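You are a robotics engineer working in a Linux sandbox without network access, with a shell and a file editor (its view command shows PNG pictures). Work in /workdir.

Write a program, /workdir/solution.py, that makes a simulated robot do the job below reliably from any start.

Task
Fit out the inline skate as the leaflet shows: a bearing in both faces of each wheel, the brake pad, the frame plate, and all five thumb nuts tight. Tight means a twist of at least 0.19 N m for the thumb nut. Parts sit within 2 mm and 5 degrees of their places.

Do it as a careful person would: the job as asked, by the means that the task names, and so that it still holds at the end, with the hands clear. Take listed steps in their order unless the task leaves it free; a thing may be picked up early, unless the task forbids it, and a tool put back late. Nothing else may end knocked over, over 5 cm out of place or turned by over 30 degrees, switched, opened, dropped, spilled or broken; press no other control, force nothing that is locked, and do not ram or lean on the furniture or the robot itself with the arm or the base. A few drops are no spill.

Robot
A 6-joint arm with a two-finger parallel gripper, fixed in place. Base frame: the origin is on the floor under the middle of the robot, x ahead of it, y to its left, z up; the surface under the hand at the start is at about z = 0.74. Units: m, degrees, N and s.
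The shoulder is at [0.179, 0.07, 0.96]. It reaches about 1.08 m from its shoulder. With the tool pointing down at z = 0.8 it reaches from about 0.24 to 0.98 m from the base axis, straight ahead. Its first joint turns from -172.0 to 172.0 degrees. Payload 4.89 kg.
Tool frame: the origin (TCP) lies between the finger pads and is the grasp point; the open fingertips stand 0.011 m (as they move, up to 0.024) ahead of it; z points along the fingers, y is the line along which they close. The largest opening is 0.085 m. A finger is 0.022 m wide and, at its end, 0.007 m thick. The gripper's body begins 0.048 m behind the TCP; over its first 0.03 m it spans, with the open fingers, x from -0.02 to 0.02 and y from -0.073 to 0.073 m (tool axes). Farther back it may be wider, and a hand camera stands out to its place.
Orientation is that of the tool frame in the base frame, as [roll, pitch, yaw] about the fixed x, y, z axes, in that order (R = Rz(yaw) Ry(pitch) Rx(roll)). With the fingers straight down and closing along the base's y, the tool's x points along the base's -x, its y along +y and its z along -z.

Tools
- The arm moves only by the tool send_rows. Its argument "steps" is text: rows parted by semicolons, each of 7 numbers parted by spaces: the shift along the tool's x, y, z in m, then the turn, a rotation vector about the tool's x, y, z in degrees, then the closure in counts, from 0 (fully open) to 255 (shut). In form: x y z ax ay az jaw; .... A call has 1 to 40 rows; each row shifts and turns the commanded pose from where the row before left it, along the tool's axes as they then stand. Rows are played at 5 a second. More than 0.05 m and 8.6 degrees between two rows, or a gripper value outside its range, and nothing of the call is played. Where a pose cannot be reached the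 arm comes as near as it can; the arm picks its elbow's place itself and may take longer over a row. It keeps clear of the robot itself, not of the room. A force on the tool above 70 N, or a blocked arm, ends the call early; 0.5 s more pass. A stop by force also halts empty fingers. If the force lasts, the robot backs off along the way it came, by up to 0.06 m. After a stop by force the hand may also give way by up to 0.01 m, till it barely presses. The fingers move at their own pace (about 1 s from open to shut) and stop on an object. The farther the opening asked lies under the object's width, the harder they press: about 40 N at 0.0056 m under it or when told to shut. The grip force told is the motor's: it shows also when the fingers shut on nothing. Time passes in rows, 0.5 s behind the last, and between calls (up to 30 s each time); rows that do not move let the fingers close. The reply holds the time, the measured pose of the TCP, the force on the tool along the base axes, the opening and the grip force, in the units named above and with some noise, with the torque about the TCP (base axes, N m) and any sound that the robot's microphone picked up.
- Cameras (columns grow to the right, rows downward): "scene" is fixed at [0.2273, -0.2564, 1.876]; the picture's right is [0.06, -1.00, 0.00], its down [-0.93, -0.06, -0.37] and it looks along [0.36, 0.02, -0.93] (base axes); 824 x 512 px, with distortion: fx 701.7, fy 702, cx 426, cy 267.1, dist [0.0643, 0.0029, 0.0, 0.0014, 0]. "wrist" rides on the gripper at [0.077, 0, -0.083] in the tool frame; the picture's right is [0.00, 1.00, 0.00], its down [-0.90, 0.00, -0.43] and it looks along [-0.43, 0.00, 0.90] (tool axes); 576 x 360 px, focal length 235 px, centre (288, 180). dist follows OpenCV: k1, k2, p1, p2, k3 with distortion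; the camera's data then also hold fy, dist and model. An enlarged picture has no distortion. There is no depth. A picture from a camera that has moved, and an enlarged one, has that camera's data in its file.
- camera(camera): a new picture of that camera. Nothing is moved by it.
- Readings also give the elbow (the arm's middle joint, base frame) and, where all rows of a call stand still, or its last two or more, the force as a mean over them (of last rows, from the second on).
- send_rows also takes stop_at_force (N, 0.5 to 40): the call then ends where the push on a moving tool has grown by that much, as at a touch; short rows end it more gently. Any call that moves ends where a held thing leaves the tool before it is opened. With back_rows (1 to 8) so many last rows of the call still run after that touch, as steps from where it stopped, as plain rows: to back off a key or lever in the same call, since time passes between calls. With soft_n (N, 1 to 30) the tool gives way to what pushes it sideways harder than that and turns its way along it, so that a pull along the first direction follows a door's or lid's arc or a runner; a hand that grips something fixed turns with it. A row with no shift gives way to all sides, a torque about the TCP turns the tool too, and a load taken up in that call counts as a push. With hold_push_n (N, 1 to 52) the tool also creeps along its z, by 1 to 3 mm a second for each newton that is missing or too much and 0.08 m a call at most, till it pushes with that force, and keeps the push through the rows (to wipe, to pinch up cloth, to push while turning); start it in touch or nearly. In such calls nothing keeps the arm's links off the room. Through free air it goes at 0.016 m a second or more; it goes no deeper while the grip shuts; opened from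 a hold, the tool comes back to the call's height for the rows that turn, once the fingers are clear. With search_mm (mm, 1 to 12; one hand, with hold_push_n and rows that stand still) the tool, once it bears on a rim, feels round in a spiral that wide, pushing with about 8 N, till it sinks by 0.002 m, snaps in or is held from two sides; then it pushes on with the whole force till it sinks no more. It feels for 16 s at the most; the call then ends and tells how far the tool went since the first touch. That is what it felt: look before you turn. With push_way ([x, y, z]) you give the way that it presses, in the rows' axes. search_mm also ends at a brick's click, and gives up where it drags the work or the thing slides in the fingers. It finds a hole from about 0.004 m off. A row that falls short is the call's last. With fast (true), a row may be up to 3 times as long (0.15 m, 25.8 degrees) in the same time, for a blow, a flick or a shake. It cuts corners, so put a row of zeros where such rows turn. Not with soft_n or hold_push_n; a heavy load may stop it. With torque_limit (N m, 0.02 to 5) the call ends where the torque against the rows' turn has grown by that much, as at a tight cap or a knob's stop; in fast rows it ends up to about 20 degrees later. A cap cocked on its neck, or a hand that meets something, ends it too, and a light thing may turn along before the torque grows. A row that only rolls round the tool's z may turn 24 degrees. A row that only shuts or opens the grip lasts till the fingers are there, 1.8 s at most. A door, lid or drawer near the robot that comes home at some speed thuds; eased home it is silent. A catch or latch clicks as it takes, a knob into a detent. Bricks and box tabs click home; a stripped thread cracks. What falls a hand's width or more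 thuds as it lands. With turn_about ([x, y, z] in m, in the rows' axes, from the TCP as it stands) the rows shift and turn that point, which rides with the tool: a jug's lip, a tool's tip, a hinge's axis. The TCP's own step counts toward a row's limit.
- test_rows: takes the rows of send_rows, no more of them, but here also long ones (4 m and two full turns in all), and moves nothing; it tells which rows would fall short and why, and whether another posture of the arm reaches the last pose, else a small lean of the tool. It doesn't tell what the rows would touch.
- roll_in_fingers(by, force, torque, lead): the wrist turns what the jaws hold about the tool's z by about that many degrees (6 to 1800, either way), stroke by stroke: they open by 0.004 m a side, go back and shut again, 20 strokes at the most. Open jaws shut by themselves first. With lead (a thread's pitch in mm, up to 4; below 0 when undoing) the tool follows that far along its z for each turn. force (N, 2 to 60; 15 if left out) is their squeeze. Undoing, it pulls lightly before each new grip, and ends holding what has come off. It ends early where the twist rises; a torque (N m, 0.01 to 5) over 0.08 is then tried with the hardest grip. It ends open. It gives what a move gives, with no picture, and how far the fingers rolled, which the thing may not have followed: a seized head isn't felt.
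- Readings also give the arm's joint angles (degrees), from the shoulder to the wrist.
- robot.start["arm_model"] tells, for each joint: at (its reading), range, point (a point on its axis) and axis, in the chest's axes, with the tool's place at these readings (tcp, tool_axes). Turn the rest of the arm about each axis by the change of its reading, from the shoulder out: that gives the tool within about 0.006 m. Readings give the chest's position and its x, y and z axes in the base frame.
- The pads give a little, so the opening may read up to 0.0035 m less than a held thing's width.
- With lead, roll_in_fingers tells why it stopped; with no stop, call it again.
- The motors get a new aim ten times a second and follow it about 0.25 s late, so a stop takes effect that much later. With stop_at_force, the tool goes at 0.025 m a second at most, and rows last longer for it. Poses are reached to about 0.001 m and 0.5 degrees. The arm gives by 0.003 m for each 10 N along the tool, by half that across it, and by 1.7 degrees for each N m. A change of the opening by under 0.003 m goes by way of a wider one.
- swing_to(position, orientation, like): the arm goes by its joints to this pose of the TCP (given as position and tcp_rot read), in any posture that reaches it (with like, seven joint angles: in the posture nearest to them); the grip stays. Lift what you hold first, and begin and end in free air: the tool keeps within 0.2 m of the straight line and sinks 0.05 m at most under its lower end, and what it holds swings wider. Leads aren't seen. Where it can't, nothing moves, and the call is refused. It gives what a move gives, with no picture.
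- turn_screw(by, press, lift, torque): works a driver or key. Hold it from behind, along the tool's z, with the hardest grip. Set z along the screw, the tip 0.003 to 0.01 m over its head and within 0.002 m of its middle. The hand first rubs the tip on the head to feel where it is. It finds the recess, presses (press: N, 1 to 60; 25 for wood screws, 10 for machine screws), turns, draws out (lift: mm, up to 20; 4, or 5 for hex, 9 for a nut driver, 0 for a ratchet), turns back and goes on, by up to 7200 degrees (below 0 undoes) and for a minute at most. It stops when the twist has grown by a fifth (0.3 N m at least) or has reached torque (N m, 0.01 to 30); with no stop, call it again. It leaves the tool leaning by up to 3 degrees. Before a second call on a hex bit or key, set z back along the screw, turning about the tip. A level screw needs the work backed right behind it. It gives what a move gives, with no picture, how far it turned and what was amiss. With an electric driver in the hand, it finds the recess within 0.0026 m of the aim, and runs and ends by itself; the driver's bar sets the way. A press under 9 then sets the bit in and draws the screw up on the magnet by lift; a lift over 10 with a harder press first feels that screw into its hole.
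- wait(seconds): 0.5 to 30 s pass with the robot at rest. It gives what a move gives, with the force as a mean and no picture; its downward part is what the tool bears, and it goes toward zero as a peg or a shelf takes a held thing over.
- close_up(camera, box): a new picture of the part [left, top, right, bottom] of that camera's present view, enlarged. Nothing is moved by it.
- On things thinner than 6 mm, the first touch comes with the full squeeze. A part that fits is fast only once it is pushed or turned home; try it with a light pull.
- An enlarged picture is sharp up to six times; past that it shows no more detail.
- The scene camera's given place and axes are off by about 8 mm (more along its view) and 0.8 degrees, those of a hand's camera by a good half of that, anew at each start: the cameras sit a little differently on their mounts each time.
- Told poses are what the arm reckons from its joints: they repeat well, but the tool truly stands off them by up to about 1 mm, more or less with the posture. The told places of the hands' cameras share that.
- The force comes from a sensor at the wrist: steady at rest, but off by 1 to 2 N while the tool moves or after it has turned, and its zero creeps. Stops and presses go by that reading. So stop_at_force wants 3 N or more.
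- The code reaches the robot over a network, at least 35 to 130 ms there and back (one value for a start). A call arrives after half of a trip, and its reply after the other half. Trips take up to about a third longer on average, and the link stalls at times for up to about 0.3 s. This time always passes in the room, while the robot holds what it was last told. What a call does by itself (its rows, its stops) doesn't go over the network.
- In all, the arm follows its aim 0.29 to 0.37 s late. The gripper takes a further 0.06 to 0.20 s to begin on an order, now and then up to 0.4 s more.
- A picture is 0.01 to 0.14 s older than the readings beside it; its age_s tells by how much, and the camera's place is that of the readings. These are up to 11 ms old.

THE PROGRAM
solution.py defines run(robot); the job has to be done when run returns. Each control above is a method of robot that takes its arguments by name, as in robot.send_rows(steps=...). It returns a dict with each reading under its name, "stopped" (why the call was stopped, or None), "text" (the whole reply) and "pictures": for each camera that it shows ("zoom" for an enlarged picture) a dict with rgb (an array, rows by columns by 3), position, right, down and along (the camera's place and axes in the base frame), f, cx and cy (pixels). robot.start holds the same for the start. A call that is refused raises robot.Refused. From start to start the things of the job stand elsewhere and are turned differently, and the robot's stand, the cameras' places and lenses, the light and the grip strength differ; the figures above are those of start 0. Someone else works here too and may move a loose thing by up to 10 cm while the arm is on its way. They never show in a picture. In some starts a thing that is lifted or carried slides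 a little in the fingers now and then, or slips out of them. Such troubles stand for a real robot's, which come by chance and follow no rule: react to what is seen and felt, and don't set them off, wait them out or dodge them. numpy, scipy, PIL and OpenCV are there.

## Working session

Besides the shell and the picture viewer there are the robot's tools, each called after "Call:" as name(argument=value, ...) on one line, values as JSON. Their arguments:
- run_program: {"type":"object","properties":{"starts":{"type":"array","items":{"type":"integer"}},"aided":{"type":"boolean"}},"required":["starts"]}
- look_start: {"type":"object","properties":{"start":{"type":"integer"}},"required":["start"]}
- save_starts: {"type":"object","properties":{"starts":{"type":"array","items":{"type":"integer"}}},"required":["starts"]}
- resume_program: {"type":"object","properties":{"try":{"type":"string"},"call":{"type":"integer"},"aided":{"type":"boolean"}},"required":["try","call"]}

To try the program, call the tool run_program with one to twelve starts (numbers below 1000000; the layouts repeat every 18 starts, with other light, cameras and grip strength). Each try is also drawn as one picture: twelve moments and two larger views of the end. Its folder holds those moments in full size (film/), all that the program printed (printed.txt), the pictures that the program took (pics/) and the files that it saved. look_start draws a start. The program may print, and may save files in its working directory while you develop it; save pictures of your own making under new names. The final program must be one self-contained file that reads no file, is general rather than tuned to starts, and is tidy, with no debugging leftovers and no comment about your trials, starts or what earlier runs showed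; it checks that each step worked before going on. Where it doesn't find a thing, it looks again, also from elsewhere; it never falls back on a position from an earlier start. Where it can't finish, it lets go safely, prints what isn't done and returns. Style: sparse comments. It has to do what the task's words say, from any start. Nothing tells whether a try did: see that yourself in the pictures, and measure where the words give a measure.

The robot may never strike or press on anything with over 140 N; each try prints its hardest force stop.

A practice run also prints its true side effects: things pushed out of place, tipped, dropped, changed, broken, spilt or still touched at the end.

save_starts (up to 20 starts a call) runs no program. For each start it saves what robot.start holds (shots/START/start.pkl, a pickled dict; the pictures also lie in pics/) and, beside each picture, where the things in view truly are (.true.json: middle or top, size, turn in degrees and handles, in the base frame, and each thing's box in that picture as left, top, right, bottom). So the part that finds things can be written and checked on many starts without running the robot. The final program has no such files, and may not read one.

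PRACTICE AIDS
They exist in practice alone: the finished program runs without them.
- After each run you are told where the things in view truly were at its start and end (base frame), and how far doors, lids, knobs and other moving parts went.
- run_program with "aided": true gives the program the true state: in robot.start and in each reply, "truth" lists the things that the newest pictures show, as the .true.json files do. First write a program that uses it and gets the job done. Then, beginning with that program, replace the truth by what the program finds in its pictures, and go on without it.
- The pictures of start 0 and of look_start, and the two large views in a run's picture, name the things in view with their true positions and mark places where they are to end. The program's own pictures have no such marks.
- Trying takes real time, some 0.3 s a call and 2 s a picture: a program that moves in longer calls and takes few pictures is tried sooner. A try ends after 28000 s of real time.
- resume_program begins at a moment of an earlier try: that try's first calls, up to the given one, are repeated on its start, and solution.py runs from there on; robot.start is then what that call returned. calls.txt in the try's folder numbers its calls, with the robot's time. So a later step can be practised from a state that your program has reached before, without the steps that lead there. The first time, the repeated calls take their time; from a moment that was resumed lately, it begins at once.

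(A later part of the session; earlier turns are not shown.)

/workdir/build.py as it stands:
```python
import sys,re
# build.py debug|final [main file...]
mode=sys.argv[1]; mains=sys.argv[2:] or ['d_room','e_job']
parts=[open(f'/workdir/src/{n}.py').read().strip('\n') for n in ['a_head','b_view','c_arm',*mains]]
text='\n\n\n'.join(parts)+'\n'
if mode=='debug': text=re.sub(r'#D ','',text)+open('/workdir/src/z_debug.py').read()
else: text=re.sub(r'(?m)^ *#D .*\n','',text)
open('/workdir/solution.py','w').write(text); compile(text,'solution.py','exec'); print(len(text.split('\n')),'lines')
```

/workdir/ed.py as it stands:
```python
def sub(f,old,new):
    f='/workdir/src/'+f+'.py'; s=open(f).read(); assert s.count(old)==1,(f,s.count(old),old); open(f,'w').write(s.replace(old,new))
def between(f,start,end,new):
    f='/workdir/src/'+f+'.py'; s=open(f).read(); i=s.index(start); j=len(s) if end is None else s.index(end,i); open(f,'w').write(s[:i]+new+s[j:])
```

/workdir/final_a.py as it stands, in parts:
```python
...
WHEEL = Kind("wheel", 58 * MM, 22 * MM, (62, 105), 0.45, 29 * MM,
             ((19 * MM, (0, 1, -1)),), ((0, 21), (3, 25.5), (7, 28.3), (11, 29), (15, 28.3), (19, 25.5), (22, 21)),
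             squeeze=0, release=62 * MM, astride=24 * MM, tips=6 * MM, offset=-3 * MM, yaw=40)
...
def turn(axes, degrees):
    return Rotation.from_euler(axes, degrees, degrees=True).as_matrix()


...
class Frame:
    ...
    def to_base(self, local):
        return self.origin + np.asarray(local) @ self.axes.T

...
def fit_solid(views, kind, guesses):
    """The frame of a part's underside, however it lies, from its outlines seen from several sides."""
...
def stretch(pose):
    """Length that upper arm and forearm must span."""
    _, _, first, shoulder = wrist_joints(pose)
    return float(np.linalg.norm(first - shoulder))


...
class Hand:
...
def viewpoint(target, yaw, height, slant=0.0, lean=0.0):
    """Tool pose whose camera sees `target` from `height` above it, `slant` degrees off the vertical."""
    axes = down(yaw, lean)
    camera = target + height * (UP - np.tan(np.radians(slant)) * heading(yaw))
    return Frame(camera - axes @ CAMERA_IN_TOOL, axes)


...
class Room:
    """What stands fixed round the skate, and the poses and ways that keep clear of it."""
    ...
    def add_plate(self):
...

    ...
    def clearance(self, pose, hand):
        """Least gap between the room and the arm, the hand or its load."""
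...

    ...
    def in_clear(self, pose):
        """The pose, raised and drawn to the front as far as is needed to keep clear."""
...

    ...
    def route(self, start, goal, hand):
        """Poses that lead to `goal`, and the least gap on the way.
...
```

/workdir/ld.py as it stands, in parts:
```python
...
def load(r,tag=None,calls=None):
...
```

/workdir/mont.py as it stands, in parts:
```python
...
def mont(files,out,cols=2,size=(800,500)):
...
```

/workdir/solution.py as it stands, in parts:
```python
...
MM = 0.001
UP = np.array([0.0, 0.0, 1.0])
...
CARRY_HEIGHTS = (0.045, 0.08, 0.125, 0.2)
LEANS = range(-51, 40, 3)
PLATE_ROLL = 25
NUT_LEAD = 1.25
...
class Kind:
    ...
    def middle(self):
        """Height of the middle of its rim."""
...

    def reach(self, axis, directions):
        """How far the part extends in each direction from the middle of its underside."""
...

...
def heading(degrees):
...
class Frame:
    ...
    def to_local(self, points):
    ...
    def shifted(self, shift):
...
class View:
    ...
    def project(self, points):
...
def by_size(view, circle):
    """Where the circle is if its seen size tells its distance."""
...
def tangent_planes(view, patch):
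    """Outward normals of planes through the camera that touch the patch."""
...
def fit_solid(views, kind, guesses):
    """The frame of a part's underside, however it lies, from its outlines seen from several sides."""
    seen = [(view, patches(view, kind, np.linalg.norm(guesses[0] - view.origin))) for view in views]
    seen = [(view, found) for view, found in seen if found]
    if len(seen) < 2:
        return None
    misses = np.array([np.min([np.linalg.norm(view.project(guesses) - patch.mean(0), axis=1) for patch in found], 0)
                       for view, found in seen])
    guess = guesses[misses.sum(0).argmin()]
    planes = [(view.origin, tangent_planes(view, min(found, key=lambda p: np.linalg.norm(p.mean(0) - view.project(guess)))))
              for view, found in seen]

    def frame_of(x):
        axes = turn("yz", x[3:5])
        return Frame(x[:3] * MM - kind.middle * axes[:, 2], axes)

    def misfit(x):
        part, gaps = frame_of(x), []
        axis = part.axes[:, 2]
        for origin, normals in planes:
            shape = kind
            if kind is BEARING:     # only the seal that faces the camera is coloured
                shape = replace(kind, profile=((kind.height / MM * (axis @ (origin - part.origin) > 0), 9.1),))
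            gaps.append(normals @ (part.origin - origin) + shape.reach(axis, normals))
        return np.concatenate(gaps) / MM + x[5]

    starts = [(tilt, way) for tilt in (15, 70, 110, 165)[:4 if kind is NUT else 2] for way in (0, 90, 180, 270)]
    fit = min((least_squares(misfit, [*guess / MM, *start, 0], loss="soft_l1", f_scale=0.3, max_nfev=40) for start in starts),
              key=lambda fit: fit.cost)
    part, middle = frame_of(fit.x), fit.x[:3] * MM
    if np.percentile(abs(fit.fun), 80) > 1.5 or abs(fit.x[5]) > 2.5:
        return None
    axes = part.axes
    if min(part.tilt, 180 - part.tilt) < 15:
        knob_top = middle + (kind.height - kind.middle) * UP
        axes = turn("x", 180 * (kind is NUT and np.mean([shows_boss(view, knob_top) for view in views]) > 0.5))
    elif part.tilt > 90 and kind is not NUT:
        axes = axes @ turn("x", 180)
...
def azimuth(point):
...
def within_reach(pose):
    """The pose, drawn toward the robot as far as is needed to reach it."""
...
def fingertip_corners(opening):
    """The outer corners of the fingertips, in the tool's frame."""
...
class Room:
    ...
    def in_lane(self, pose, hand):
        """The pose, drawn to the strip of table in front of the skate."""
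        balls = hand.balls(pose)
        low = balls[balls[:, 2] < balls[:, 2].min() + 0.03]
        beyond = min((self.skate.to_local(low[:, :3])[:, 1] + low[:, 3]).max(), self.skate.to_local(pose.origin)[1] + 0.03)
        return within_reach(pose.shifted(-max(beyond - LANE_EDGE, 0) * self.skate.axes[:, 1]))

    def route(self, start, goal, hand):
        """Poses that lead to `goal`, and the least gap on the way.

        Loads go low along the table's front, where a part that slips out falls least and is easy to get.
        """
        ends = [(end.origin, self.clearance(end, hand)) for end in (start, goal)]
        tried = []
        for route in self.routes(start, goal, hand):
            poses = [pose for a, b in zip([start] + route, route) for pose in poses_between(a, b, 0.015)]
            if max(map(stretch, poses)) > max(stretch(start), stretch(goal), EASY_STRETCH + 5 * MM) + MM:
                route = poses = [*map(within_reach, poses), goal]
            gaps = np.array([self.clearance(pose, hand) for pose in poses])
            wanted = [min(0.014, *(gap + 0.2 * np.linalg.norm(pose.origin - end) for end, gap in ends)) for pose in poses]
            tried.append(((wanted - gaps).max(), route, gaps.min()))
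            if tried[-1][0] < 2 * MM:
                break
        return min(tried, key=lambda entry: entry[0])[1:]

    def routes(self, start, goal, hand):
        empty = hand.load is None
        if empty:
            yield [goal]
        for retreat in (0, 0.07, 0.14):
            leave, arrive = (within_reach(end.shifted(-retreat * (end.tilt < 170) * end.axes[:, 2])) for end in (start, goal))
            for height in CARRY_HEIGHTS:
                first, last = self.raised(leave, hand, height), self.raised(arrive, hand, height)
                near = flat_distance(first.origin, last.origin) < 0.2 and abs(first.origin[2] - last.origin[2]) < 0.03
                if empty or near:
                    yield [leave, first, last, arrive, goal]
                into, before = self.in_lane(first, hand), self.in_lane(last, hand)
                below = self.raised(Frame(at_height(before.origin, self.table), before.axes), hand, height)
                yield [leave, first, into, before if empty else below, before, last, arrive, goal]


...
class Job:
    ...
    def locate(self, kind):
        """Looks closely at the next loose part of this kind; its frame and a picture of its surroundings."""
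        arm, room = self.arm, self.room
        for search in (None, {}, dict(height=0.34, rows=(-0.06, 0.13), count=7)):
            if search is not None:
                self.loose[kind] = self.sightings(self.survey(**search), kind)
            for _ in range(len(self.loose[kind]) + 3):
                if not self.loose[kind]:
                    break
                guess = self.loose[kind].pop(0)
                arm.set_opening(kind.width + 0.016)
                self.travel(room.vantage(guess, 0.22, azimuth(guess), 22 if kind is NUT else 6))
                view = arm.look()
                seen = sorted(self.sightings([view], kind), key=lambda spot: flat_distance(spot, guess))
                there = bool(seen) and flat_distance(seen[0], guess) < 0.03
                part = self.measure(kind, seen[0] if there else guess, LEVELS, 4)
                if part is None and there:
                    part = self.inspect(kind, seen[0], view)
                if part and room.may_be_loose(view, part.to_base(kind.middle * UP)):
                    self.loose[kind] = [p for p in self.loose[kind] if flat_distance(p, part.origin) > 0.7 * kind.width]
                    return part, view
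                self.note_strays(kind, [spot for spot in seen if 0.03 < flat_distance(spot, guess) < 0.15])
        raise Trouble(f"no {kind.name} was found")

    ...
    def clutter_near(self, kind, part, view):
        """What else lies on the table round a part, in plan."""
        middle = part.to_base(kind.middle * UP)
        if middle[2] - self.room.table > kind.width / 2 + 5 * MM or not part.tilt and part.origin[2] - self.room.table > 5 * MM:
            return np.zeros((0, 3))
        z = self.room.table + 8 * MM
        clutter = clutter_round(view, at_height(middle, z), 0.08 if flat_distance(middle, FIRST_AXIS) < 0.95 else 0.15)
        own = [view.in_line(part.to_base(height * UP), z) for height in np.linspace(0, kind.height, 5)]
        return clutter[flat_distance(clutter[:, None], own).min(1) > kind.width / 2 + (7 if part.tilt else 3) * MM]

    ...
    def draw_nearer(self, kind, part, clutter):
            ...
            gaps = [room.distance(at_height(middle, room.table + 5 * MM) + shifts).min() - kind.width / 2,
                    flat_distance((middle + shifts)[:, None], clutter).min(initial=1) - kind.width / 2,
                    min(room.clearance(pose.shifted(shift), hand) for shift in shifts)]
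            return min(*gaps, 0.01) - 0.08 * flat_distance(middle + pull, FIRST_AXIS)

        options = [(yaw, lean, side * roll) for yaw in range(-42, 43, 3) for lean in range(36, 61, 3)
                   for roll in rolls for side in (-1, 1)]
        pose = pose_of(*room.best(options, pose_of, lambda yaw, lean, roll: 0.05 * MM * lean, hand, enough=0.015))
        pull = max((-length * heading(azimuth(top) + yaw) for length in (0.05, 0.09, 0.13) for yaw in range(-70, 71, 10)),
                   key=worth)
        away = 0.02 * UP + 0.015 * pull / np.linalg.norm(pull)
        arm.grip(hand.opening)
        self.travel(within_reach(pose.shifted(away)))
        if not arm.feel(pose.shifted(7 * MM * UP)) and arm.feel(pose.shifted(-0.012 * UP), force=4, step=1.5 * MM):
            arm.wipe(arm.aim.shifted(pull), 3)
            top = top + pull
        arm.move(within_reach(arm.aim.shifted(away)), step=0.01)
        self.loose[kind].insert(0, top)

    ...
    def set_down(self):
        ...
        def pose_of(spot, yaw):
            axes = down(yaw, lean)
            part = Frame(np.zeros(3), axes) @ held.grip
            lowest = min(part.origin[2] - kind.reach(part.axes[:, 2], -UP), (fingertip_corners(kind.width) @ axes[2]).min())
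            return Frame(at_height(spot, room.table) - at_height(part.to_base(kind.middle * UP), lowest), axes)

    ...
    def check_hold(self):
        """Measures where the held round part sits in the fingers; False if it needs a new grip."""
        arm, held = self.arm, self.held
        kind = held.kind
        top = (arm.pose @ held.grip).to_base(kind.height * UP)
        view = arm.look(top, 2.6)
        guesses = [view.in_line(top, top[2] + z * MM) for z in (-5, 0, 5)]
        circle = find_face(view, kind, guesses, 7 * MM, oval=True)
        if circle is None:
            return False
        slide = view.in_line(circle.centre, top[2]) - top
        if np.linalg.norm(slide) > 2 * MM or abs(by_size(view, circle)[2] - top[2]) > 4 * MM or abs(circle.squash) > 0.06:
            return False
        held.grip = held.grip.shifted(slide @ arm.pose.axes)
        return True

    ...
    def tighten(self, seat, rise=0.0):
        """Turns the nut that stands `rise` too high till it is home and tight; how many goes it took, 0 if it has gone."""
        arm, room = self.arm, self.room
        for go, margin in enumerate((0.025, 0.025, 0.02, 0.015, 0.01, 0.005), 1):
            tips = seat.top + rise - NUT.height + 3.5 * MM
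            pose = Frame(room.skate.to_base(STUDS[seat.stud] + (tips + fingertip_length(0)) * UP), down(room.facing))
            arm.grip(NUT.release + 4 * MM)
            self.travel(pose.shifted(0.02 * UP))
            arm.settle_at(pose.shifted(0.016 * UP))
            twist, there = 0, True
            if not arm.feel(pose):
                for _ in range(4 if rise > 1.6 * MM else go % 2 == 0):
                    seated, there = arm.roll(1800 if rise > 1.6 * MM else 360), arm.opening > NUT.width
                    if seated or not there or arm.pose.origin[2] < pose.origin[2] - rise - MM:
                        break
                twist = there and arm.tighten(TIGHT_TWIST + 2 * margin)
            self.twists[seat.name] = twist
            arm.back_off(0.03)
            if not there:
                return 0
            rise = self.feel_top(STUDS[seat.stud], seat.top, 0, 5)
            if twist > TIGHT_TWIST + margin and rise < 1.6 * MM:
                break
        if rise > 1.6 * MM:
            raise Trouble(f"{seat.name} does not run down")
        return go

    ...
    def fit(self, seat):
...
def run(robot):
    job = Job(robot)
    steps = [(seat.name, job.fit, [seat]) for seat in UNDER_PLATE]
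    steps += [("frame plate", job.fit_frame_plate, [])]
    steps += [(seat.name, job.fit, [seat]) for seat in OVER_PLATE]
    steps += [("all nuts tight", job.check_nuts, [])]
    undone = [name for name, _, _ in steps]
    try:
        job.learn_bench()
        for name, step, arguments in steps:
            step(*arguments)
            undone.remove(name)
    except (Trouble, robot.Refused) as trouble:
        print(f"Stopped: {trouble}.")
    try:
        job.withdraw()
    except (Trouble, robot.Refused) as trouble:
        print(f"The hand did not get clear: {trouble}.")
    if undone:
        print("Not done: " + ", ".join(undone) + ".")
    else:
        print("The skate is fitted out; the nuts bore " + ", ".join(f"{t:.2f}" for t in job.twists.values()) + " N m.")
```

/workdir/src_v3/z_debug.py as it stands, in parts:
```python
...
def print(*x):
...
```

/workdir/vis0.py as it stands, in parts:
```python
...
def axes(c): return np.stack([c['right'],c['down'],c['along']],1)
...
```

```bash
cd /workdir && cat > t42.py <<'EOF'
from ed import sub, between
sub('b_view', '''    planes = [(view.origin, tangent_planes(view, min(found, key=lambda p: np.linalg.norm(p.mean(0) - view.project(guess)))))
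              for view, found in seen]
''', '''    planes = []
    for view, found in seen:
        nearest = min(found, key=lambda patch: np.linalg.norm(patch.mean(0) - view.project(guess)))
        planes.append((view.origin, tangent_planes(view, nearest)))
''')
sub('b_view', '''    fit = min((least_squares(misfit, [*guess / MM, *start, 0], loss="soft_l1", f_scale=0.3, max_nfev=40) for start in starts),
              key=lambda fit: fit.cost)
''', '''    fit = min((least_squares(misfit, [*guess / MM, *tilt, 0], loss="soft_l1", f_scale=0.3, max_nfev=40)
               for tilt in tilts), key=lambda fit: fit.cost)
''')
sub('b_view', "    starts = [(tilt, way) for", "    tilts = [(tilt, way) for")
sub('d_room', '''        beyond = min((self.skate.to_local(low[:, :3])[:, 1] + low[:, 3]).max(), self.skate.to_local(pose.origin)[1] + 0.03)
''', '''        farthest = (self.skate.to_local(low[:, :3])[:, 1] + low[:, 3]).max()
        beyond = min(farthest, self.skate.to_local(pose.origin)[1] + 0.03)
''')
sub('d_room', '''            wanted = [min(0.014, *(gap + 0.2 * np.linalg.norm(pose.origin - end) for end, gap in ends)) for pose in poses]
''', '''            wanted = [min(0.014, *(gap + 0.2 * np.linalg.norm(pose.origin - end) for end, gap in ends))
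                      for pose in poses]
''')
sub('d_room', '''            leave, arrive = (within_reach(end.shifted(-retreat * (end.tilt < 170) * end.axes[:, 2])) for end in (start, goal))
''', '''            leave, arrive = (within_reach(end.shifted(-retreat * (end.tilt < 170) * end.axes[:, 2]))
                             for end in (start, goal))
''')
sub('e_job', '''        if middle[2] - self.room.table > kind.width / 2 + 5 * MM or not part.tilt and part.origin[2] - self.room.table > 5 * MM:
            return np.zeros((0, 3))
''', '''        raised = not part.tilt and part.origin[2] - self.room.table > 5 * MM
        if raised or middle[2] - self.room.table > kind.width / 2 + 5 * MM:
            return np.zeros((0, 3))
''')
sub('e_job', '''        pull = max((-length * heading(azimuth(top) + yaw) for length in (0.05, 0.09, 0.13) for yaw in range(-70, 71, 10)),
                   key=worth)
''', '''        pull = max((-length * heading(azimuth(top) + yaw)
                    for length in (0.05, 0.09, 0.13) for yaw in range(-70, 71, 10)), key=worth)
''')
sub('e_job', '''            lowest = min(part.origin[2] - kind.reach(part.axes[:, 2], -UP), (fingertip_corners(kind.width) @ axes[2]).min())
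''', '''            tips = fingertip_corners(kind.width) @ axes[2]
            lowest = min(part.origin[2] - kind.reach(part.axes[:, 2], -UP), tips.min())
''')
sub('e_job', '''        if np.linalg.norm(slide) > 2 * MM or abs(by_size(view, circle)[2] - top[2]) > 4 * MM or abs(circle.squash) > 0.06:
''', '''        sink = top[2] - by_size(view, circle)[2]
        if np.linalg.norm(slide) > 2 * MM or abs(sink) > 4 * MM or abs(circle.squash) > 0.06:
''')
sub('e_job', '''"""Turns the nut that stands `rise` too high till it is home and tight; how many goes it took, 0 if it has gone."""''',
 '''"""Turns the nut that stands `rise` too high till it is tight; how many goes it took, 0 if it has gone."""''')
sub('e_job', "for search in (None, {}, dict(height=0.34, rows=(-0.06, 0.13), count=7)):", "for search in (None, *SEARCHES):")
sub('a_head', "LEANS = range(-51, 40, 3)\n", "SEARCHES = ({}, dict(height=0.34, rows=(-0.06, 0.13), count=7), dict(height=0.42, rows=(0.26, 0.04), count=9))\nLEANS = range(-51, 40, 3)\n")
sub('e_job', '''    except (Trouble, robot.Refused) as trouble:
        print(f"Stopped: {trouble}.")''', '''    except troubles as trouble:
        print(f"Stopped: {trouble}.")''')
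sub('e_job', '''    except (Trouble, robot.Refused) as trouble:
        print(f"The hand''', '''    except troubles as trouble:
        print(f"The hand''')
sub('e_job', '''    job = Job(robot)
''', '''    job, troubles = Job(robot), (Trouble, ValueError, robot.Refused)
''')
EOF
python3 t42.py && python3 build.py final && awk 'length>120{print FNR": "$0}' solution.py; tail -32 solution.py; cat src/x_b.py; cat ld.py
```

```text
1711 lines
        try:
            if self.held:
                self.set_down() if self.held.kind else self.put_plate_back()
        except Trouble:
            arm.feel(arm.aim.shifted(-0.2 * UP), step=2 * MM)
            self.let_go(arm.opening + 0.01, 0.05)
        if self.room:
            self.travel(Frame(self.room.skate.to_base([0, -0.08, 0.28]), down(self.room.facing)))


def run(robot):
    job, troubles = Job(robot), (Trouble, ValueError, robot.Refused)
    steps = [(seat.name, job.fit, [seat]) for seat in UNDER_PLATE]
    steps += [("frame plate", job.fit_frame_plate, [])]
    steps += [(seat.name, job.fit, [seat]) for seat in OVER_PLATE]
    steps += [("all nuts tight", job.check_nuts, [])]
    undone = [name for name, _, _ in steps]
    try:
        job.learn_bench()
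        for name, step, arguments in steps:
            step(*arguments)
            undone.remove(name)
    except troubles as trouble:
        print(f"Stopped: {trouble}.")
    try:
        job.withdraw()
    except troubles as trouble:
        print(f"The hand did not get clear: {trouble}.")
    if undone:
        print("Not done: " + ", ".join(undone) + ".")
    else:
        print("The skate is fitted out; the nuts bore " + ", ".join(f"{t:.2f}" for t in job.twists.values()) + " N m.")
def run(robot):
    robot.start = dict(robot.start, pictures=robot.camera(camera="wrist")["pictures"]); a = Arm(robot); a.set_opening(0.037)
    global trace
    trace = lambda arm, *x: extra(arm.reply) and log(extra(arm.reply))
    P = np.array([(680.6,-167.5,843.9), (636.7,-211.4,843.9), (593.2,-255,843.9), (549.3,-298.9,843.9), (515,-345.3,843.0)]) * MM
    def state():
        a.look()
        return [(t["name"][:5], t["yaw"]) for t in STATE["truth"] if flat_distance(t["centre"], a.pose.origin) < 0.01]
    for i in (4, 3):
        a.back_off(0.03)
        pose = Frame(P[i], down(-45))
        a.move(pose.shifted(0.04 * UP)); a.settle_at(pose.shifted(0.016 * UP)); a.feel(pose)
        a.spin(wrist_roll(a.pose) - 50)
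        log("nut", i + 1, "idle", [a.spin(3) for _ in range(3)], state())
        a.grip(0)
        for _ in range(16):
            m = [a.spin(2.5)]
            s = state()
            if m[0] > 0.13:
                m += [a.spin(0) for _ in range(4)]
                s += state()
            log("  yaw %.1f" % wrap(a.pose.yaw + 180), m, a.reply["moment"], a.reply["wrist_force"], a.opening, a.reply["gripper_force"], s)
        a.grip(0.037)
        log("  open", [a.spin(0) for _ in range(2)], state())
import pickle,sys,glob,json,os,re,numpy as np,warnings
from PIL import Image
def log(*a): print(*a)
def truth_near(*a): return ""
for f in ("a_head","b_view","c_arm","d_room","e_job"):
    if os.path.exists(f'/workdir/src/{f}.py'): exec(open(f'/workdir/src/{f}.py').read().replace('#D ','' if os.environ.get('D') else '#D '))
from mont import mont
np.set_printoptions(precision=2,suppress=True,linewidth=200)
def load_old(r,tag=None,mount=np.zeros(6)):
    out=[]
    for s in pickle.load(open(f'/workdir/runs/{r}/shots.pkl','rb')):
        if tag is None or s[0] in tag.split(','):
            v=View(s[1],mount); v.tag,v.p,v.R,v.target=s[0],s[2],s[3],s[4]; out.append(v)
    return out
def pic(f,mount=np.zeros(6)):
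    d=json.load(open(f[:-4]+'.json')); d['rgb']=np.array(Image.open(f).convert('RGB')); return View(d,mount)
def load(r,tag=None,calls=None):
    out=[]; S=pickle.load(open(f'/workdir/runs/{r}/shots.pkl','rb'))
    files=sorted([f for f in glob.glob(f'/workdir/runs/{r}/pics/*.png') if 'scene' not in f],key=lambda f:int(re.search(r'(\d+)_\w+.png',f).group(1)))
    k=0
    for s in S:
        while k<len(files) and not np.allclose(json.load(open(files[k][:-4]+'.json'))['position'],s['told'],atol=1e-5): k+=1
        if k>=len(files): break
        if (tag is None or re.search(tag,s['tag'])) and (calls is None or calls[0]<=s['call']<=calls[1]):
            v=pic(files[k],s['mount']); v.__dict__.update({q:s[q] for q in s if q!='told'}); v.file=files[k]; out.append(v)
        k+=1
    return out
def show(views,cols=3,w=620,out='view/a.png'):
    ims=[]
    for v in views:
        im=v.rgb.astype(np.uint8).copy(); cv2.putText(im,f'{v.call} {v.tag[:30]}',(5,20),0,.6,(255,255,0),2); ims.append(im)
    mont(ims,out,cols,(w,w*5//8))
```

```bash
cd /workdir && cat > t43.py <<'EOF'
from ld import *
for o,yaw in (((0.7,-0.108),-90),((0.596,-0.324),-135),((0.55,-0.158),-90),((0.4526,-0.2546),-135)):
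    room=Room(Frame(np.array([*o,0.74]),turn('z',yaw)))
    room.add_plate()
    prev=None; out=[]
    for y in (0.26,0.04):
        for x in np.linspace(-0.4,0.4,9):
            p=room.in_clear(viewpoint(room.skate.to_base([x,y,0]),room.facing,0.42,lean=-8))
            g=room.route(prev,p,Hand(0))[1] if prev else 0
            out.append((*np.round(room.skate.to_local(p.origin)*1000),round(room.clearance(p,Hand(0))*1000),round(g*1000),round(stretch(p)*1000)))
            prev=p
    print(o,yaw); print(np.array(out).T.astype(int))
V=load('032_start31','inspect')
print(len(V))
print(fit_solid(V[:3],WHEEL,np.array([[0.513,0.154,0.74+z] for z in np.arange(0.005,0.11,0.005)])))
EOF
python3 t43.py
```

```text
(0.7, -0.108) -90
[[-338 -263 -183 -101  -20   60  134  203  264 -399 -300 -200 -100    0  100  197  275  344]
 [ 121  139  149  154  149  137  119   95   67  102  105  105  105  105  105   96   60   23]
 [ 328  328  328  328  328  328  328  328  328  328  328  328  328  328  328  328  328  328]
 [ 179  160  151  146  151  162  181  204  232  175  195  195  195  195  195  203  239  219]
 [   0  160  151  146  147  153  165  185  210  175  185  195  195  195  195  196  209  219]
 [ 804  804  802  804  804  804  805  805  804  805  781  765  760  766  784  804  803  805]]
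(0.596, -0.324) -135
[[-255 -196 -129  -56   24  108  192  276  356 -340 -276 -200 -100    0  100  200  300  400]
 [  79  109  137  160  177  184  184  177  160   26   67  105  105  105  105  105  105  105]
 [ 328  328  328  328  328  328  328  328  328  328  328  328  328  328  328  328  328  328]
 [ 219  191  163  140  123  116  116  123  140  229  229  195  195  195  195  195  195  167]
 [   0  191  163  140  123  116  116  117  126  143  229  195  195  195  195  195  195  167]
 [ 803  803  803  804  805  803  803  804  803  804  803  801  768  745  733  733  744  767]]
(0.55, -0.158) -90
[[-385 -297 -200 -100   -5   82  163  234  295 -400 -300 -200 -100    0  100  200  300  394]
 [ 273  277  275  275  278  268  240  207  171  105  105  105  105  105  105  105  105   98]
 [ 328  358  378  378  348  328  328  328  328  328  328  328  328  328  328  328  328  328]
 [  27   22   25   25   21   32   60   92  128  174  195  195  195  195  195  195  195  171]
 [   0   22   23   25   21   23   37   65  100  130  184  195  195  195  195  195  195  171]
 [ 805  805  803  804  803  803  803  804  804  668  643  631  632  645  672  709  757  805]]
(0.4526, -0.2546) -135
[[-331 -263 -188 -100    0  100  200  300  386 -400 -300 -200 -100    0  100  200  300  400]
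 [ 216  253  274  275  275  275  275  275  278  105  105  105  105  105  105  105  105  105]
 [ 328  328  348  378  378  378  378  378  338  328  328  328  328  328  328  328  328  328]
 [  84   47   25   25   25   25   25   25   21  174  195  195  195  195  195  195  195  167]
 [   0   47   25   25   25   25   25   25   21   24  184  195  195  195  195  195  195  167]
 [ 803  803  804  796  780  774  780  796  803  757  705  662  629  610  603  610  629  662]]
3
Frame(origin=array([0.52, 0.15, 0.75]), axes=array([[-0.86,  0.02, -0.51],
       [-0.02, -1.  , -0.01],
       [-0.51,  0.  ,  0.86]]))
```

```bash
cd /workdir && sed -i 's/rows=(0.26, 0.04), count=9/rows=(0.19, 0.04), count=9/' src/a_head.py && python3 build.py final && cp solution.py final_a.py && ls runs/032_start31 && sed -n '200,208p' runs/032_start31/calls.txt | cut -c1-400; grep -n -i -E "debug|trial|start [0-9]|log\(|open\(" solution.py
```

```text
1711 lines
calls.txt
film
film.png
log.txt
pics
printed.txt
shots.pkl
solution.py
200 370.9 s send_rows
201 373.4 s send_rows
202 375.2 s send_rows
203 377.3 s send_rows
204 381.5 s send_rows
205 383.4 s send_rows
206 385.8 s send_rows
207 385.8 s camera
208 388.2 s send_rows
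412:    shade = ndimage.gaussian_filter(np.log(view.sample(face)[..., :2].mean(-1) + 5), 1, mode=("wrap", "nearest"))
```

Call:
run_program(starts=[100,101,102,103,104,105,106,107])

```text
start 100: the program ran to its end; ended at 3216 s after 1614 calls; force stops 0; side effects: none; picture: runs/033_start100/film.png
truly, at the start (base frame, m): ball bearing middle [0.676, 0.186, 0.76], turned -85.0 degrees; ball bearing middle [0.68, 0.13, 0.76], turned -85.0 degrees; ball bearing middle [0.731, 0.191, 0.76], turned -85.0 degrees; ball bearing middle [0.736, 0.135, 0.76], turned -85.0 degrees; ball bearing middle [0.787, 0.195, 0.76], turned -85.0 degrees; ball bearing middle [0.792, 0.14, 0.76], turned -85.0 degrees; ball bearing middle [0.843, 0.2, 0.76], turned -85.0 degrees; ball bearing middle [0.848, 0.144, 0.76], turned -85.0 degrees; skate wheel middle [0.663, 0.387, 0.751], turned 59.0 degrees; skate wheel middle [0.712, 0.29, 0.751], turned -104.0 degrees; skate wheel middle [0.607, 0.289, 0.751], turned 30.0 degrees; skate wheel middle [0.869, 0.358, 0.751], turned 71.0 degrees; brake pad middle [0.785, -0.512, 0.751], turned 158.0 degrees; outer frame plate middle [0.76, -0.345, 0.755], turned -3.0 degrees; thumb nut middle [0.614, -0.192, 0.747], turned -8.0 degrees; thumb nut middle [0.648, -0.474, 0.747], turned 76.0 degrees
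truly, at the end (base frame, m): skate wheel middle [0.7, -0.111, 0.798], turned 58.0 degrees; skate wheel middle [0.701, -0.049, 0.798], turned -103.0 degrees; skate wheel middle [0.7, 0.014, 0.798], turned 29.0 degrees; skate wheel middle [0.7, -0.173, 0.798], turned 72.0 degrees; brake pad middle [0.708, -0.23, 0.798], turned 152.0 degrees; outer frame plate middle [0.711, -0.108, 0.812], turned -90.0 degrees; thumb nut middle [0.7, 0.013, 0.822], turned 3.0 degrees; thumb nut middle [0.7, -0.173, 0.823], turned 79.0 degrees; thumb nut middle [0.708, -0.23, 0.822], turned -71.0 degrees; thumb nut middle [0.7, -0.111, 0.823], turned 114.0 degrees; thumb nut middle [0.7, -0.049, 0.823], turned 22.0 degrees; frame rest middle [0.76, -0.345, 0.746], turned -3.0 degrees; bearing board middle [0.762, 0.165, 0.751], turned -85.0 degrees; leaflet middle [0.991, 0.028, 0.873], turned -91.0 degrees
The skate is fitted out; the nuts bore 0.28, 0.26, 0.31, 0.29, 0.27 N m.

start 101: the program ran to its end; ended at 2462 s after 981 calls; force stops 0; side effects: none; picture: runs/033_start101/film.png
truly, at the start (base frame, m): ball bearing middle [0.78, -0.103, 0.76], turned -131.0 degrees; ball bearing middle [0.743, -0.145, 0.76], turned -131.0 degrees; ball bearing middle [0.822, -0.139, 0.76], turned -131.0 degrees; ball bearing middle [0.785, -0.182, 0.76], turned -131.0 degrees; ball bearing middle [0.864, -0.176, 0.76], turned -131.0 degrees; ball bearing middle [0.828, -0.218, 0.76], turned -131.0 degrees; ball bearing middle [0.907, -0.213, 0.76], turned -131.0 degrees; ball bearing middle [0.87, -0.255, 0.76], turned -131.0 degrees; skate wheel middle [0.543, -0.275, 0.751], turned -9.0 degrees; skate wheel middle [0.845, 0.037, 0.751], turned 171.0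 degrees; skate wheel middle [0.965, 0.028, 0.751], turned 128.0 degrees; skate wheel middle [1.009, -0.078, 0.751], turned -149.0 degrees; brake pad middle [0.544, -0.749, 0.751], turned -169.0 degrees; outer frame plate middle [0.419, -0.516, 0.755], turned -40.0 degrees; thumb nut middle [0.565, -0.619, 0.747], turned 141.0 degrees; thumb nut middle [0.437, -0.34, 0.747], turned 79.0 degrees
truly, at the end (base frame, m): skate wheel middle [0.681, -0.239, 0.798], turned 10.0 degrees; skate wheel middle [0.637, -0.283, 0.798], turned 170.0 degrees; skate wheel middle [0.593, -0.326, 0.798], turned 124.0 degrees; skate wheel middle [0.55, -0.37, 0.798], turned -141.0 degrees; brake pad middle [0.515, -0.416, 0.798], turned 178.0 degrees; outer frame plate middle [0.603, -0.332, 0.813], turned -135.0 degrees; thumb nut middle [0.515, -0.416, 0.822], turned 69.0 degrees; thumb nut middle [0.681, -0.238, 0.823], turned -78.0 degrees; thumb nut middle [0.637, -0.282, 0.823], turned 159.0 degrees; thumb nut middle [0.593, -0.326, 0.823], turned -50.0 degrees; thumb nut middle [0.549, -0.37, 0.823], turned 113.0 degrees; frame rest middle [0.419, -0.517, 0.746], turned -40.0 degrees; bearing board middle [0.825, -0.179, 0.751], turned -131.0 degrees; leaflet middle [0.897, -0.442, 0.873], turned -136.0 degrees
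The skate is fitted out; the nuts bore 0.34, 0.30, 0.33, 0.32, 0.38 N m.

start 102: the program ran to its end; ended at 2171 s after 835 calls; force stops 0; side effects: none; picture: runs/033_start102/film.png
truly, at the start (base frame, m): ball bearing middle [0.616, -0.017, 0.76], turned -90.0 degrees; ball bearing middle [0.616, -0.073, 0.76], turned -90.0 degrees; ball bearing middle [0.672, -0.017, 0.76], turned -90.0 degrees; ball bearing middle [0.672, -0.073, 0.76], turned -90.0 degrees; ball bearing middle [0.728, -0.017, 0.76], turned -90.0 degrees; ball bearing middle [0.728, -0.073, 0.76], turned -90.0 degrees; ball bearing middle [0.784, -0.017, 0.76], turned -90.0 degrees; ball bearing middle [0.784, -0.073, 0.76], turned -90.0 degrees; skate wheel middle [0.577, 0.191, 0.751], turned 47.0 degrees; skate wheel middle [0.56, -0.19, 0.751], turned -68.0 degrees; skate wheel middle [0.902, 0.108, 0.751], turned -111.0 degrees; skate wheel middle [0.74, 0.068, 0.751], turned -143.0 degrees; brake pad middle [0.642, -0.652, 0.751], turned 5.0 degrees; outer frame plate middle [0.743, -0.535, 0.755], turned -12.0 degrees; thumb nut middle [0.54, -0.666, 0.747], turned -169.0 degrees; thumb nut middle [0.562, -0.374, 0.747], turned 76.0 degrees
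truly, at the end (base frame, m): skate wheel middle [0.649, -0.249, 0.798], turned 48.0 degrees; skate wheel middle [0.65, -0.188, 0.798], turned -67.0 degrees; skate wheel middle [0.651, -0.373, 0.798], turned -136.0 degrees; skate wheel middle [0.65, -0.311, 0.798], turned -143.0 degrees; brake pad middle [0.658, -0.43, 0.798], turned 8.0 degrees; outer frame plate middle [0.661, -0.308, 0.813], turned -90.0 degrees; thumb nut middle [0.65, -0.249, 0.823], turned -167.0 degrees; thumb nut middle [0.65, -0.187, 0.823], turned 75.0 degrees; thumb nut middle [0.65, -0.373, 0.823], turned 40.0 degrees; thumb nut middle [0.65, -0.311, 0.823], turned -77.0 degrees; thumb nut middle [0.658, -0.43, 0.822], turned -15.0 degrees; frame rest middle [0.743, -0.535, 0.746], turned -12.0 degrees; bearing board middle [0.7, -0.045, 0.751], turned -90.0 degrees; leaflet middle [0.942, -0.165, 0.873], turned -91.0 degrees
The skate is fitted out; the nuts bore 0.28, 0.30, 0.35, 0.28, 0.33 N m.

start 103: the program ran to its end; ended at 2751 s after 1171 calls; force stops 0; side effects: none; picture: runs/033_start103/film.png
truly, at the start (base frame, m): ball bearing middle [0.54, 0.141, 0.76], turned -91.0 degrees; ball bearing middle [0.54, 0.085, 0.76], turned -91.0 degrees; ball bearing middle [0.596, 0.141, 0.76], turned -91.0 degrees; ball bearing middle [0.596, 0.085, 0.76], turned -91.0 degrees; ball bearing middle [0.652, 0.14, 0.76], turned -91.0 degrees; ball bearing middle [0.652, 0.084, 0.76], turned -91.0 degrees; ball bearing middle [0.708, 0.139, 0.76], turned -91.0 degrees; ball bearing middle [0.708, 0.083, 0.76], turned -91.0 degrees; skate wheel middle [0.591, 0.237, 0.751], turned -148.0 degrees; skate wheel middle [0.513, -0.015, 0.751], turned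 -91.0 degrees; skate wheel middle [0.583, 0.34, 0.751], turned 31.0 degrees; skate wheel middle [0.734, 0.224, 0.751], turned -170.0 degrees; brake pad middle [0.658, -0.599, 0.751], turned 175.0 degrees; outer frame plate middle [0.675, -0.416, 0.755], turned -3.0 degrees; thumb nut middle [0.489, -0.582, 0.747], turned -47.0 degrees; thumb nut middle [0.871, -0.25, 0.747], turned 47.0 degrees
truly, at the end (base frame, m): skate wheel middle [0.6, -0.099, 0.798], turned -149.0 degrees; skate wheel middle [0.6, -0.037, 0.798], turned -92.0 degrees; skate wheel middle [0.6, -0.16, 0.798], turned 30.0 degrees; skate wheel middle [0.6, -0.223, 0.798], turned -170.0 degrees; brake pad middle [0.608, -0.28, 0.798], turned 177.0 degrees; outer frame plate middle [0.611, -0.158, 0.813], turned -90.0 degrees; thumb nut middle [0.6, -0.223, 0.823], turned -47.0 degrees; thumb nut middle [0.608, -0.28, 0.822], turned -39.0 degrees; thumb nut middle [0.6, -0.037, 0.823], turned -17.0 degrees; thumb nut middle [0.6, -0.161, 0.823], turned 48.0 degrees; thumb nut middle [0.6, -0.099, 0.823], turned -21.0 degrees; bearing board middle [0.624, 0.112, 0.751], turned -91.0 degrees; frame rest middle [0.675, -0.416, 0.746], turned -3.0 degrees
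The skate is fitted out; the nuts bore 0.32, 0.31, 0.33, 0.30, 0.37 N m.

start 104: the program ran to its end; ended at 81 s after 51 calls; force stops 0; side effects: none; picture: runs/033_start104/film.png
truly, at the start (base frame, m): ball bearing middle [0.587, 0.166, 0.76], turned -90.0 degrees; ball bearing middle [0.587, 0.11, 0.76], turned -90.0 degrees; ball bearing middle [0.643, 0.166, 0.76], turned -90.0 degrees; ball bearing middle [0.643, 0.11, 0.76], turned -90.0 degrees; ball bearing middle [0.699, 0.166, 0.76], turned -90.0 degrees; ball bearing middle [0.699, 0.11, 0.76], turned -90.0 degrees; ball bearing middle [0.755, 0.166, 0.76], turned -90.0 degrees; ball bearing middle [0.755, 0.11, 0.76], turned -90.0 degrees; skate wheel middle [0.555, 0.279, 0.751], turned -31.0 degrees; skate wheel middle [0.72, 0.3, 0.751], turned 47.0 degrees; skate wheel middle [0.56, -0.076, 0.751], turned 169.0 degrees; skate wheel middle [0.856, 0.307, 0.751], turned 64.0 degrees; brake pad middle [0.617, -0.476, 0.751], turned 28.0 degrees; outer frame plate middle [0.728, -0.377, 0.755], turned 8.0 degrees; thumb nut middle [0.779, -0.583, 0.747], turned 36.0 degrees; thumb nut middle [0.568, -0.614, 0.747], turned -104.0 degrees
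truly, at the end (base frame, m): ball bearing middle [0.587, 0.166, 0.76], turned -90.0 degrees; ball bearing middle [0.587, 0.11, 0.76], turned -90.0 degrees; ball bearing middle [0.643, 0.166, 0.76], turned -90.0 degrees; ball bearing middle [0.643, 0.11, 0.76], turned -90.0 degrees; ball bearing middle [0.699, 0.166, 0.76], turned -90.0 degrees; ball bearing middle [0.699, 0.11, 0.76], turned -90.0 degrees; ball bearing middle [0.755, 0.166, 0.76], turned -90.0 degrees; ball bearing middle [0.755, 0.11, 0.76], turned -90.0 degrees; skate wheel middle [0.555, 0.279, 0.751], turned -31.0 degrees; skate wheel middle [0.72, 0.3, 0.751], turned 47.0 degrees; skate wheel middle [0.56, -0.076, 0.751], turned 169.0 degrees; skate wheel middle [0.856, 0.307, 0.751], turned 64.0 degrees; brake pad middle [0.617, -0.476, 0.751], turned 28.0 degrees; outer frame plate middle [0.728, -0.377, 0.755], turned 8.0 degrees; thumb nut middle [0.779, -0.583, 0.747], turned 36.0 degrees; thumb nut middle [0.568, -0.614, 0.747], turned -104.0 degrees
Stopped: the bearings were not found.
Not done: lower bearing 1, lower bearing 2, lower bearing 3, lower bearing 4, wheel 1, wheel 2, wheel 3, wheel 4, upper bearing 1, upper bearing 2, upper bearing 3, upper bearing 4, brake pad, frame plate, thumb nut 1, thumb nut 2, thumb nut 3, thumb nut 4, thumb nut 5, all nuts tight.

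start 105: the program ran to its end; ended at 2210 s after 816 calls; force stops 0; side effects: none; picture: runs/033_start105/film.png
truly, at the start (base frame, m): ball bearing middle [0.566, -0.017, 0.76], turned -90.0 degrees; ball bearing middle [0.566, -0.073, 0.76], turned -90.0 degrees; ball bearing middle [0.622, -0.017, 0.76], turned -90.0 degrees; ball bearing middle [0.622, -0.073, 0.76], turned -90.0 degrees; ball bearing middle [0.678, -0.017, 0.76], turned -90.0 degrees; ball bearing middle [0.678, -0.073, 0.76], turned -90.0 degrees; ball bearing middle [0.734, -0.017, 0.76], turned -90.0 degrees; ball bearing middle [0.734, -0.073, 0.76], turned -90.0 degrees; skate wheel middle [0.692, 0.06, 0.751], turned 177.0 degrees; skate wheel middle [0.528, -0.157, 0.751], turned -109.0 degrees; skate wheel middle [0.869, 0.1, 0.751], turned 97.0 degrees; skate wheel middle [0.669, 0.185, 0.751], turned -34.0 degrees; brake pad middle [0.525, -0.498, 0.751], turned 88.0 degrees; outer frame plate middle [0.676, -0.589, 0.755], turned 2.0 degrees; thumb nut middle [0.85, -0.603, 0.747], turned 129.0 degrees; thumb nut middle [0.621, -0.504, 0.747], turned 114.0 degrees
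truly, at the end (base frame, m): skate wheel middle [0.6, -0.249, 0.798], turned 168.0 degrees; skate wheel middle [0.6, -0.186, 0.798], turned -95.0 degrees; skate wheel middle [0.6, -0.373, 0.798], turned 79.0 degrees; skate wheel middle [0.6, -0.311, 0.798], turned -35.0 degrees; brake pad middle [0.608, -0.43, 0.798], turned 87.0 degrees; outer frame plate middle [0.611, -0.308, 0.813], turned -90.0 degrees; thumb nut middle [0.608, -0.43, 0.822], turned 115.0 degrees; thumb nut middle [0.6, -0.187, 0.823], turned 161.0 degrees; thumb nut middle [0.6, -0.373, 0.823], turned -133.0 degrees; thumb nut middle [0.6, -0.249, 0.823], turned 138.0 degrees; thumb nut middle [0.6, -0.311, 0.823], turned 158.0 degrees; bearing board middle [0.65, -0.045, 0.751], turned -90.0 degrees; frame rest middle [0.676, -0.589, 0.746], turned 2.0 degrees; leaflet middle [0.892, -0.169, 0.873], turned -88.0 degrees
The skate is fitted out; the nuts bore 0.31, 0.32, 0.32, 0.28, 0.33 N m.

start 106: the program ran to its end; ended at 2436 s after 997 calls; force stops 0; side effects: none; picture: runs/033_start106/film.png
truly, at the start (base frame, m): ball bearing middle [0.649, 0.116, 0.76], turned -101.0 degrees; ball bearing middle [0.639, 0.061, 0.76], turned -101.0 degrees; ball bearing middle [0.704, 0.105, 0.76], turned -101.0 degrees; ball bearing middle [0.693, 0.05, 0.76], turned -101.0 degrees; ball bearing middle [0.759, 0.094, 0.76], turned -101.0 degrees; ball bearing middle [0.748, 0.039, 0.76], turned -101.0 degrees; ball bearing middle [0.814, 0.084, 0.76], turned -101.0 degrees; ball bearing middle [0.803, 0.029, 0.76], turned -101.0 degrees; skate wheel middle [0.632, 0.222, 0.751], turned -179.0 degrees; skate wheel middle [0.755, 0.234, 0.751], turned -21.0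 degrees; skate wheel middle [0.853, 0.291, 0.751], turned -83.0 degrees; skate wheel middle [0.979, 0.224, 0.751], turned 51.0 degrees; brake pad middle [0.688, -0.617, 0.751], turned 129.0 degrees; outer frame plate middle [0.718, -0.454, 0.755], turned 2.0 degrees; thumb nut middle [0.597, -0.26, 0.747], turned -155.0 degrees; thumb nut middle [0.941, -0.469, 0.747], turned 94.0 degrees
truly, at the end (base frame, m): skate wheel middle [0.7, -0.087, 0.798], turned -180.0 degrees; skate wheel middle [0.7, -0.149, 0.798], turned -28.0 degrees; skate wheel middle [0.701, -0.211, 0.798], turned -89.0 degrees; skate wheel middle [0.7, -0.273, 0.798], turned 60.0 degrees; brake pad middle [0.708, -0.33, 0.798], turned 129.0 degrees; outer frame plate middle [0.711, -0.208, 0.812], turned -90.0 degrees; thumb nut middle [0.7, -0.087, 0.823], turned -154.0 degrees; thumb nut middle [0.708, -0.33, 0.822], turned 16.0 degrees; thumb nut middle [0.7, -0.273, 0.823], turned -143.0 degrees; thumb nut middle [0.7, -0.211, 0.823], turned 162.0 degrees; thumb nut middle [0.7, -0.149, 0.822], turned -87.0 degrees; frame rest middle [0.718, -0.454, 0.746], turned 2.0 degrees; bearing board middle [0.726, 0.072, 0.751], turned -101.0 degrees; leaflet middle [0.992, -0.078, 0.873], turned -90.0 degrees
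The skate is fitted out; the nuts bore 0.30, 0.31, 0.36, 0.35, 0.32 N m.

start 107: the program ran to its end; ended at 2505 s after 1046 calls; force stops 0; side effects: none; picture: runs/033_start107/film.png
truly, at the start (base frame, m): ball bearing middle [0.785, -0.04, 0.76], turned -136.0 degrees; ball bearing middle [0.744, -0.079, 0.76], turned -136.0 degrees; ball bearing middle [0.824, -0.08, 0.76], turned -136.0 degrees; ball bearing middle [0.783, -0.119, 0.76], turned -136.0 degrees; ball bearing middle [0.863, -0.12, 0.76], turned -136.0 degrees; ball bearing middle [0.822, -0.159, 0.76], turned -136.0 degrees; ball bearing middle [0.902, -0.161, 0.76], turned -136.0 degrees; ball bearing middle [0.862, -0.2, 0.76], turned -136.0 degrees; skate wheel middle [0.617, -0.08, 0.751], turned 136.0 degrees; skate wheel middle [0.862, 0.143, 0.751], turned 41.0 degrees; skate wheel middle [0.959, -0.002, 0.751], turned 175.0 degrees; skate wheel middle [1.111, -0.18, 0.751], turned -178.0 degrees; brake pad middle [0.47, -0.673, 0.751], turned -133.0 degrees; outer frame plate middle [0.517, -0.552, 0.755], turned -54.0 degrees; thumb nut middle [0.382, -0.349, 0.747], turned 6.0 degrees; thumb nut middle [0.513, -0.431, 0.747], turned -34.0 degrees
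truly, at the end (base frame, m): skate wheel middle [0.681, -0.167, 0.798], turned 150.0 degrees; skate wheel middle [0.637, -0.211, 0.798], turned 40.0 degrees; skate wheel middle [0.593, -0.255, 0.798], turned 175.0 degrees; skate wheel middle [0.549, -0.3, 0.798], turned 166.0 degrees; brake pad middle [0.515, -0.345, 0.798], turned -131.0 degrees; outer frame plate middle [0.603, -0.261, 0.813], turned -135.0 degrees; thumb nut middle [0.637, -0.211, 0.823], turned 6.0 degrees; thumb nut middle [0.515, -0.345, 0.822], turned -90.0 degrees; thumb nut middle [0.549, -0.299, 0.823], turned -3.0 degrees; thumb nut middle [0.593, -0.255, 0.823], turned 0.0 degrees; thumb nut middle [0.681, -0.168, 0.823], turned -56.0 degrees; bearing board middle [0.823, -0.12, 0.751], turned -136.0 degrees; leaflet middle [0.898, -0.366, 0.873], turned -134.0 degrees; frame rest middle [0.517, -0.552, 0.746], turned -54.0 degrees
The skate is fitted out; the nuts bore 0.35, 0.44, 0.39, 0.30, 0.30 N m.
```

```bash
cd /workdir && ls runs/033_start104/pics | grep png && cat runs/033_start104/calls.txt | tr '\n' ';' && python3 - <<'EOF'
import sys; sys.path.insert(0,'/workdir')
from ld import *
F=sorted(glob.glob('runs/033_start104/pics/*.png'))
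F=[f for f in F if 'scene' not in f]
ims=[np.array(Image.open(f).convert('RGB')) for f in F]
mont(ims[:24],'view/a.png',4,(432,270))
EOF
```

```text
000_scene.png
000_wrist.png
004_wrist.png
006_wrist.png
009_wrist.png
011_wrist.png
013_wrist.png
016_wrist.png
018_wrist.png
028_wrist.png
030_wrist.png
032_wrist.png
035_wrist.png
037_wrist.png
040_wrist.png
042_wrist.png
044_wrist.png
047_wrist.png
049_wrist.png
052_wrist.png
054_wrist.png
056_wrist.png
059_wrist.png
061_wrist.png
1 1.7 s send_rows;2 5.0 s send_rows;3 5.1 s camera;4 8.2 s send_rows;5 8.3 s camera;6 10.8 s send_rows;7 10.8 s camera;8 13.2 s send_rows;9 13.2 s camera;10 15.6 s send_rows;11 15.6 s camera;12 17.9 s send_rows;13 18.0 s camera;14 20.1 s send_rows;15 20.2 s camera;16 26.0 s send_rows;17 27.5 s send_rows;18 30.2 s send_rows;19 32.4 s send_rows;20 34.5 s send_rows;21 38.1 s send_rows;22 38.1 s camera;23 40.5 s send_rows;24 40.5 s camera;25 42.9 s send_rows;26 42.9 s camera;27 45.2 s send_rows;28 45.5 s camera;29 47.6 s send_rows;30 47.6 s camera;31 53.0 s send_rows;32 53.0 s camera;33 55.4 s send_rows;34 55.4 s camera;35 57.8 s send_rows;36 57.8 s camera;37 60.1 s send_rows;38 60.2 s camera;39 62.3 s send_rows;40 62.4 s camera;41 67.9 s send_rows;42 67.9 s camera;43 70.3 s send_rows;44 70.3 s camera;45 72.6 s send_rows;46 72.7 s camera;47 75.0 s send_rows;48 75.0 s camera;49 77.2 s send_rows;50 77.3 s camera;51 81.0 s send_rows;
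```

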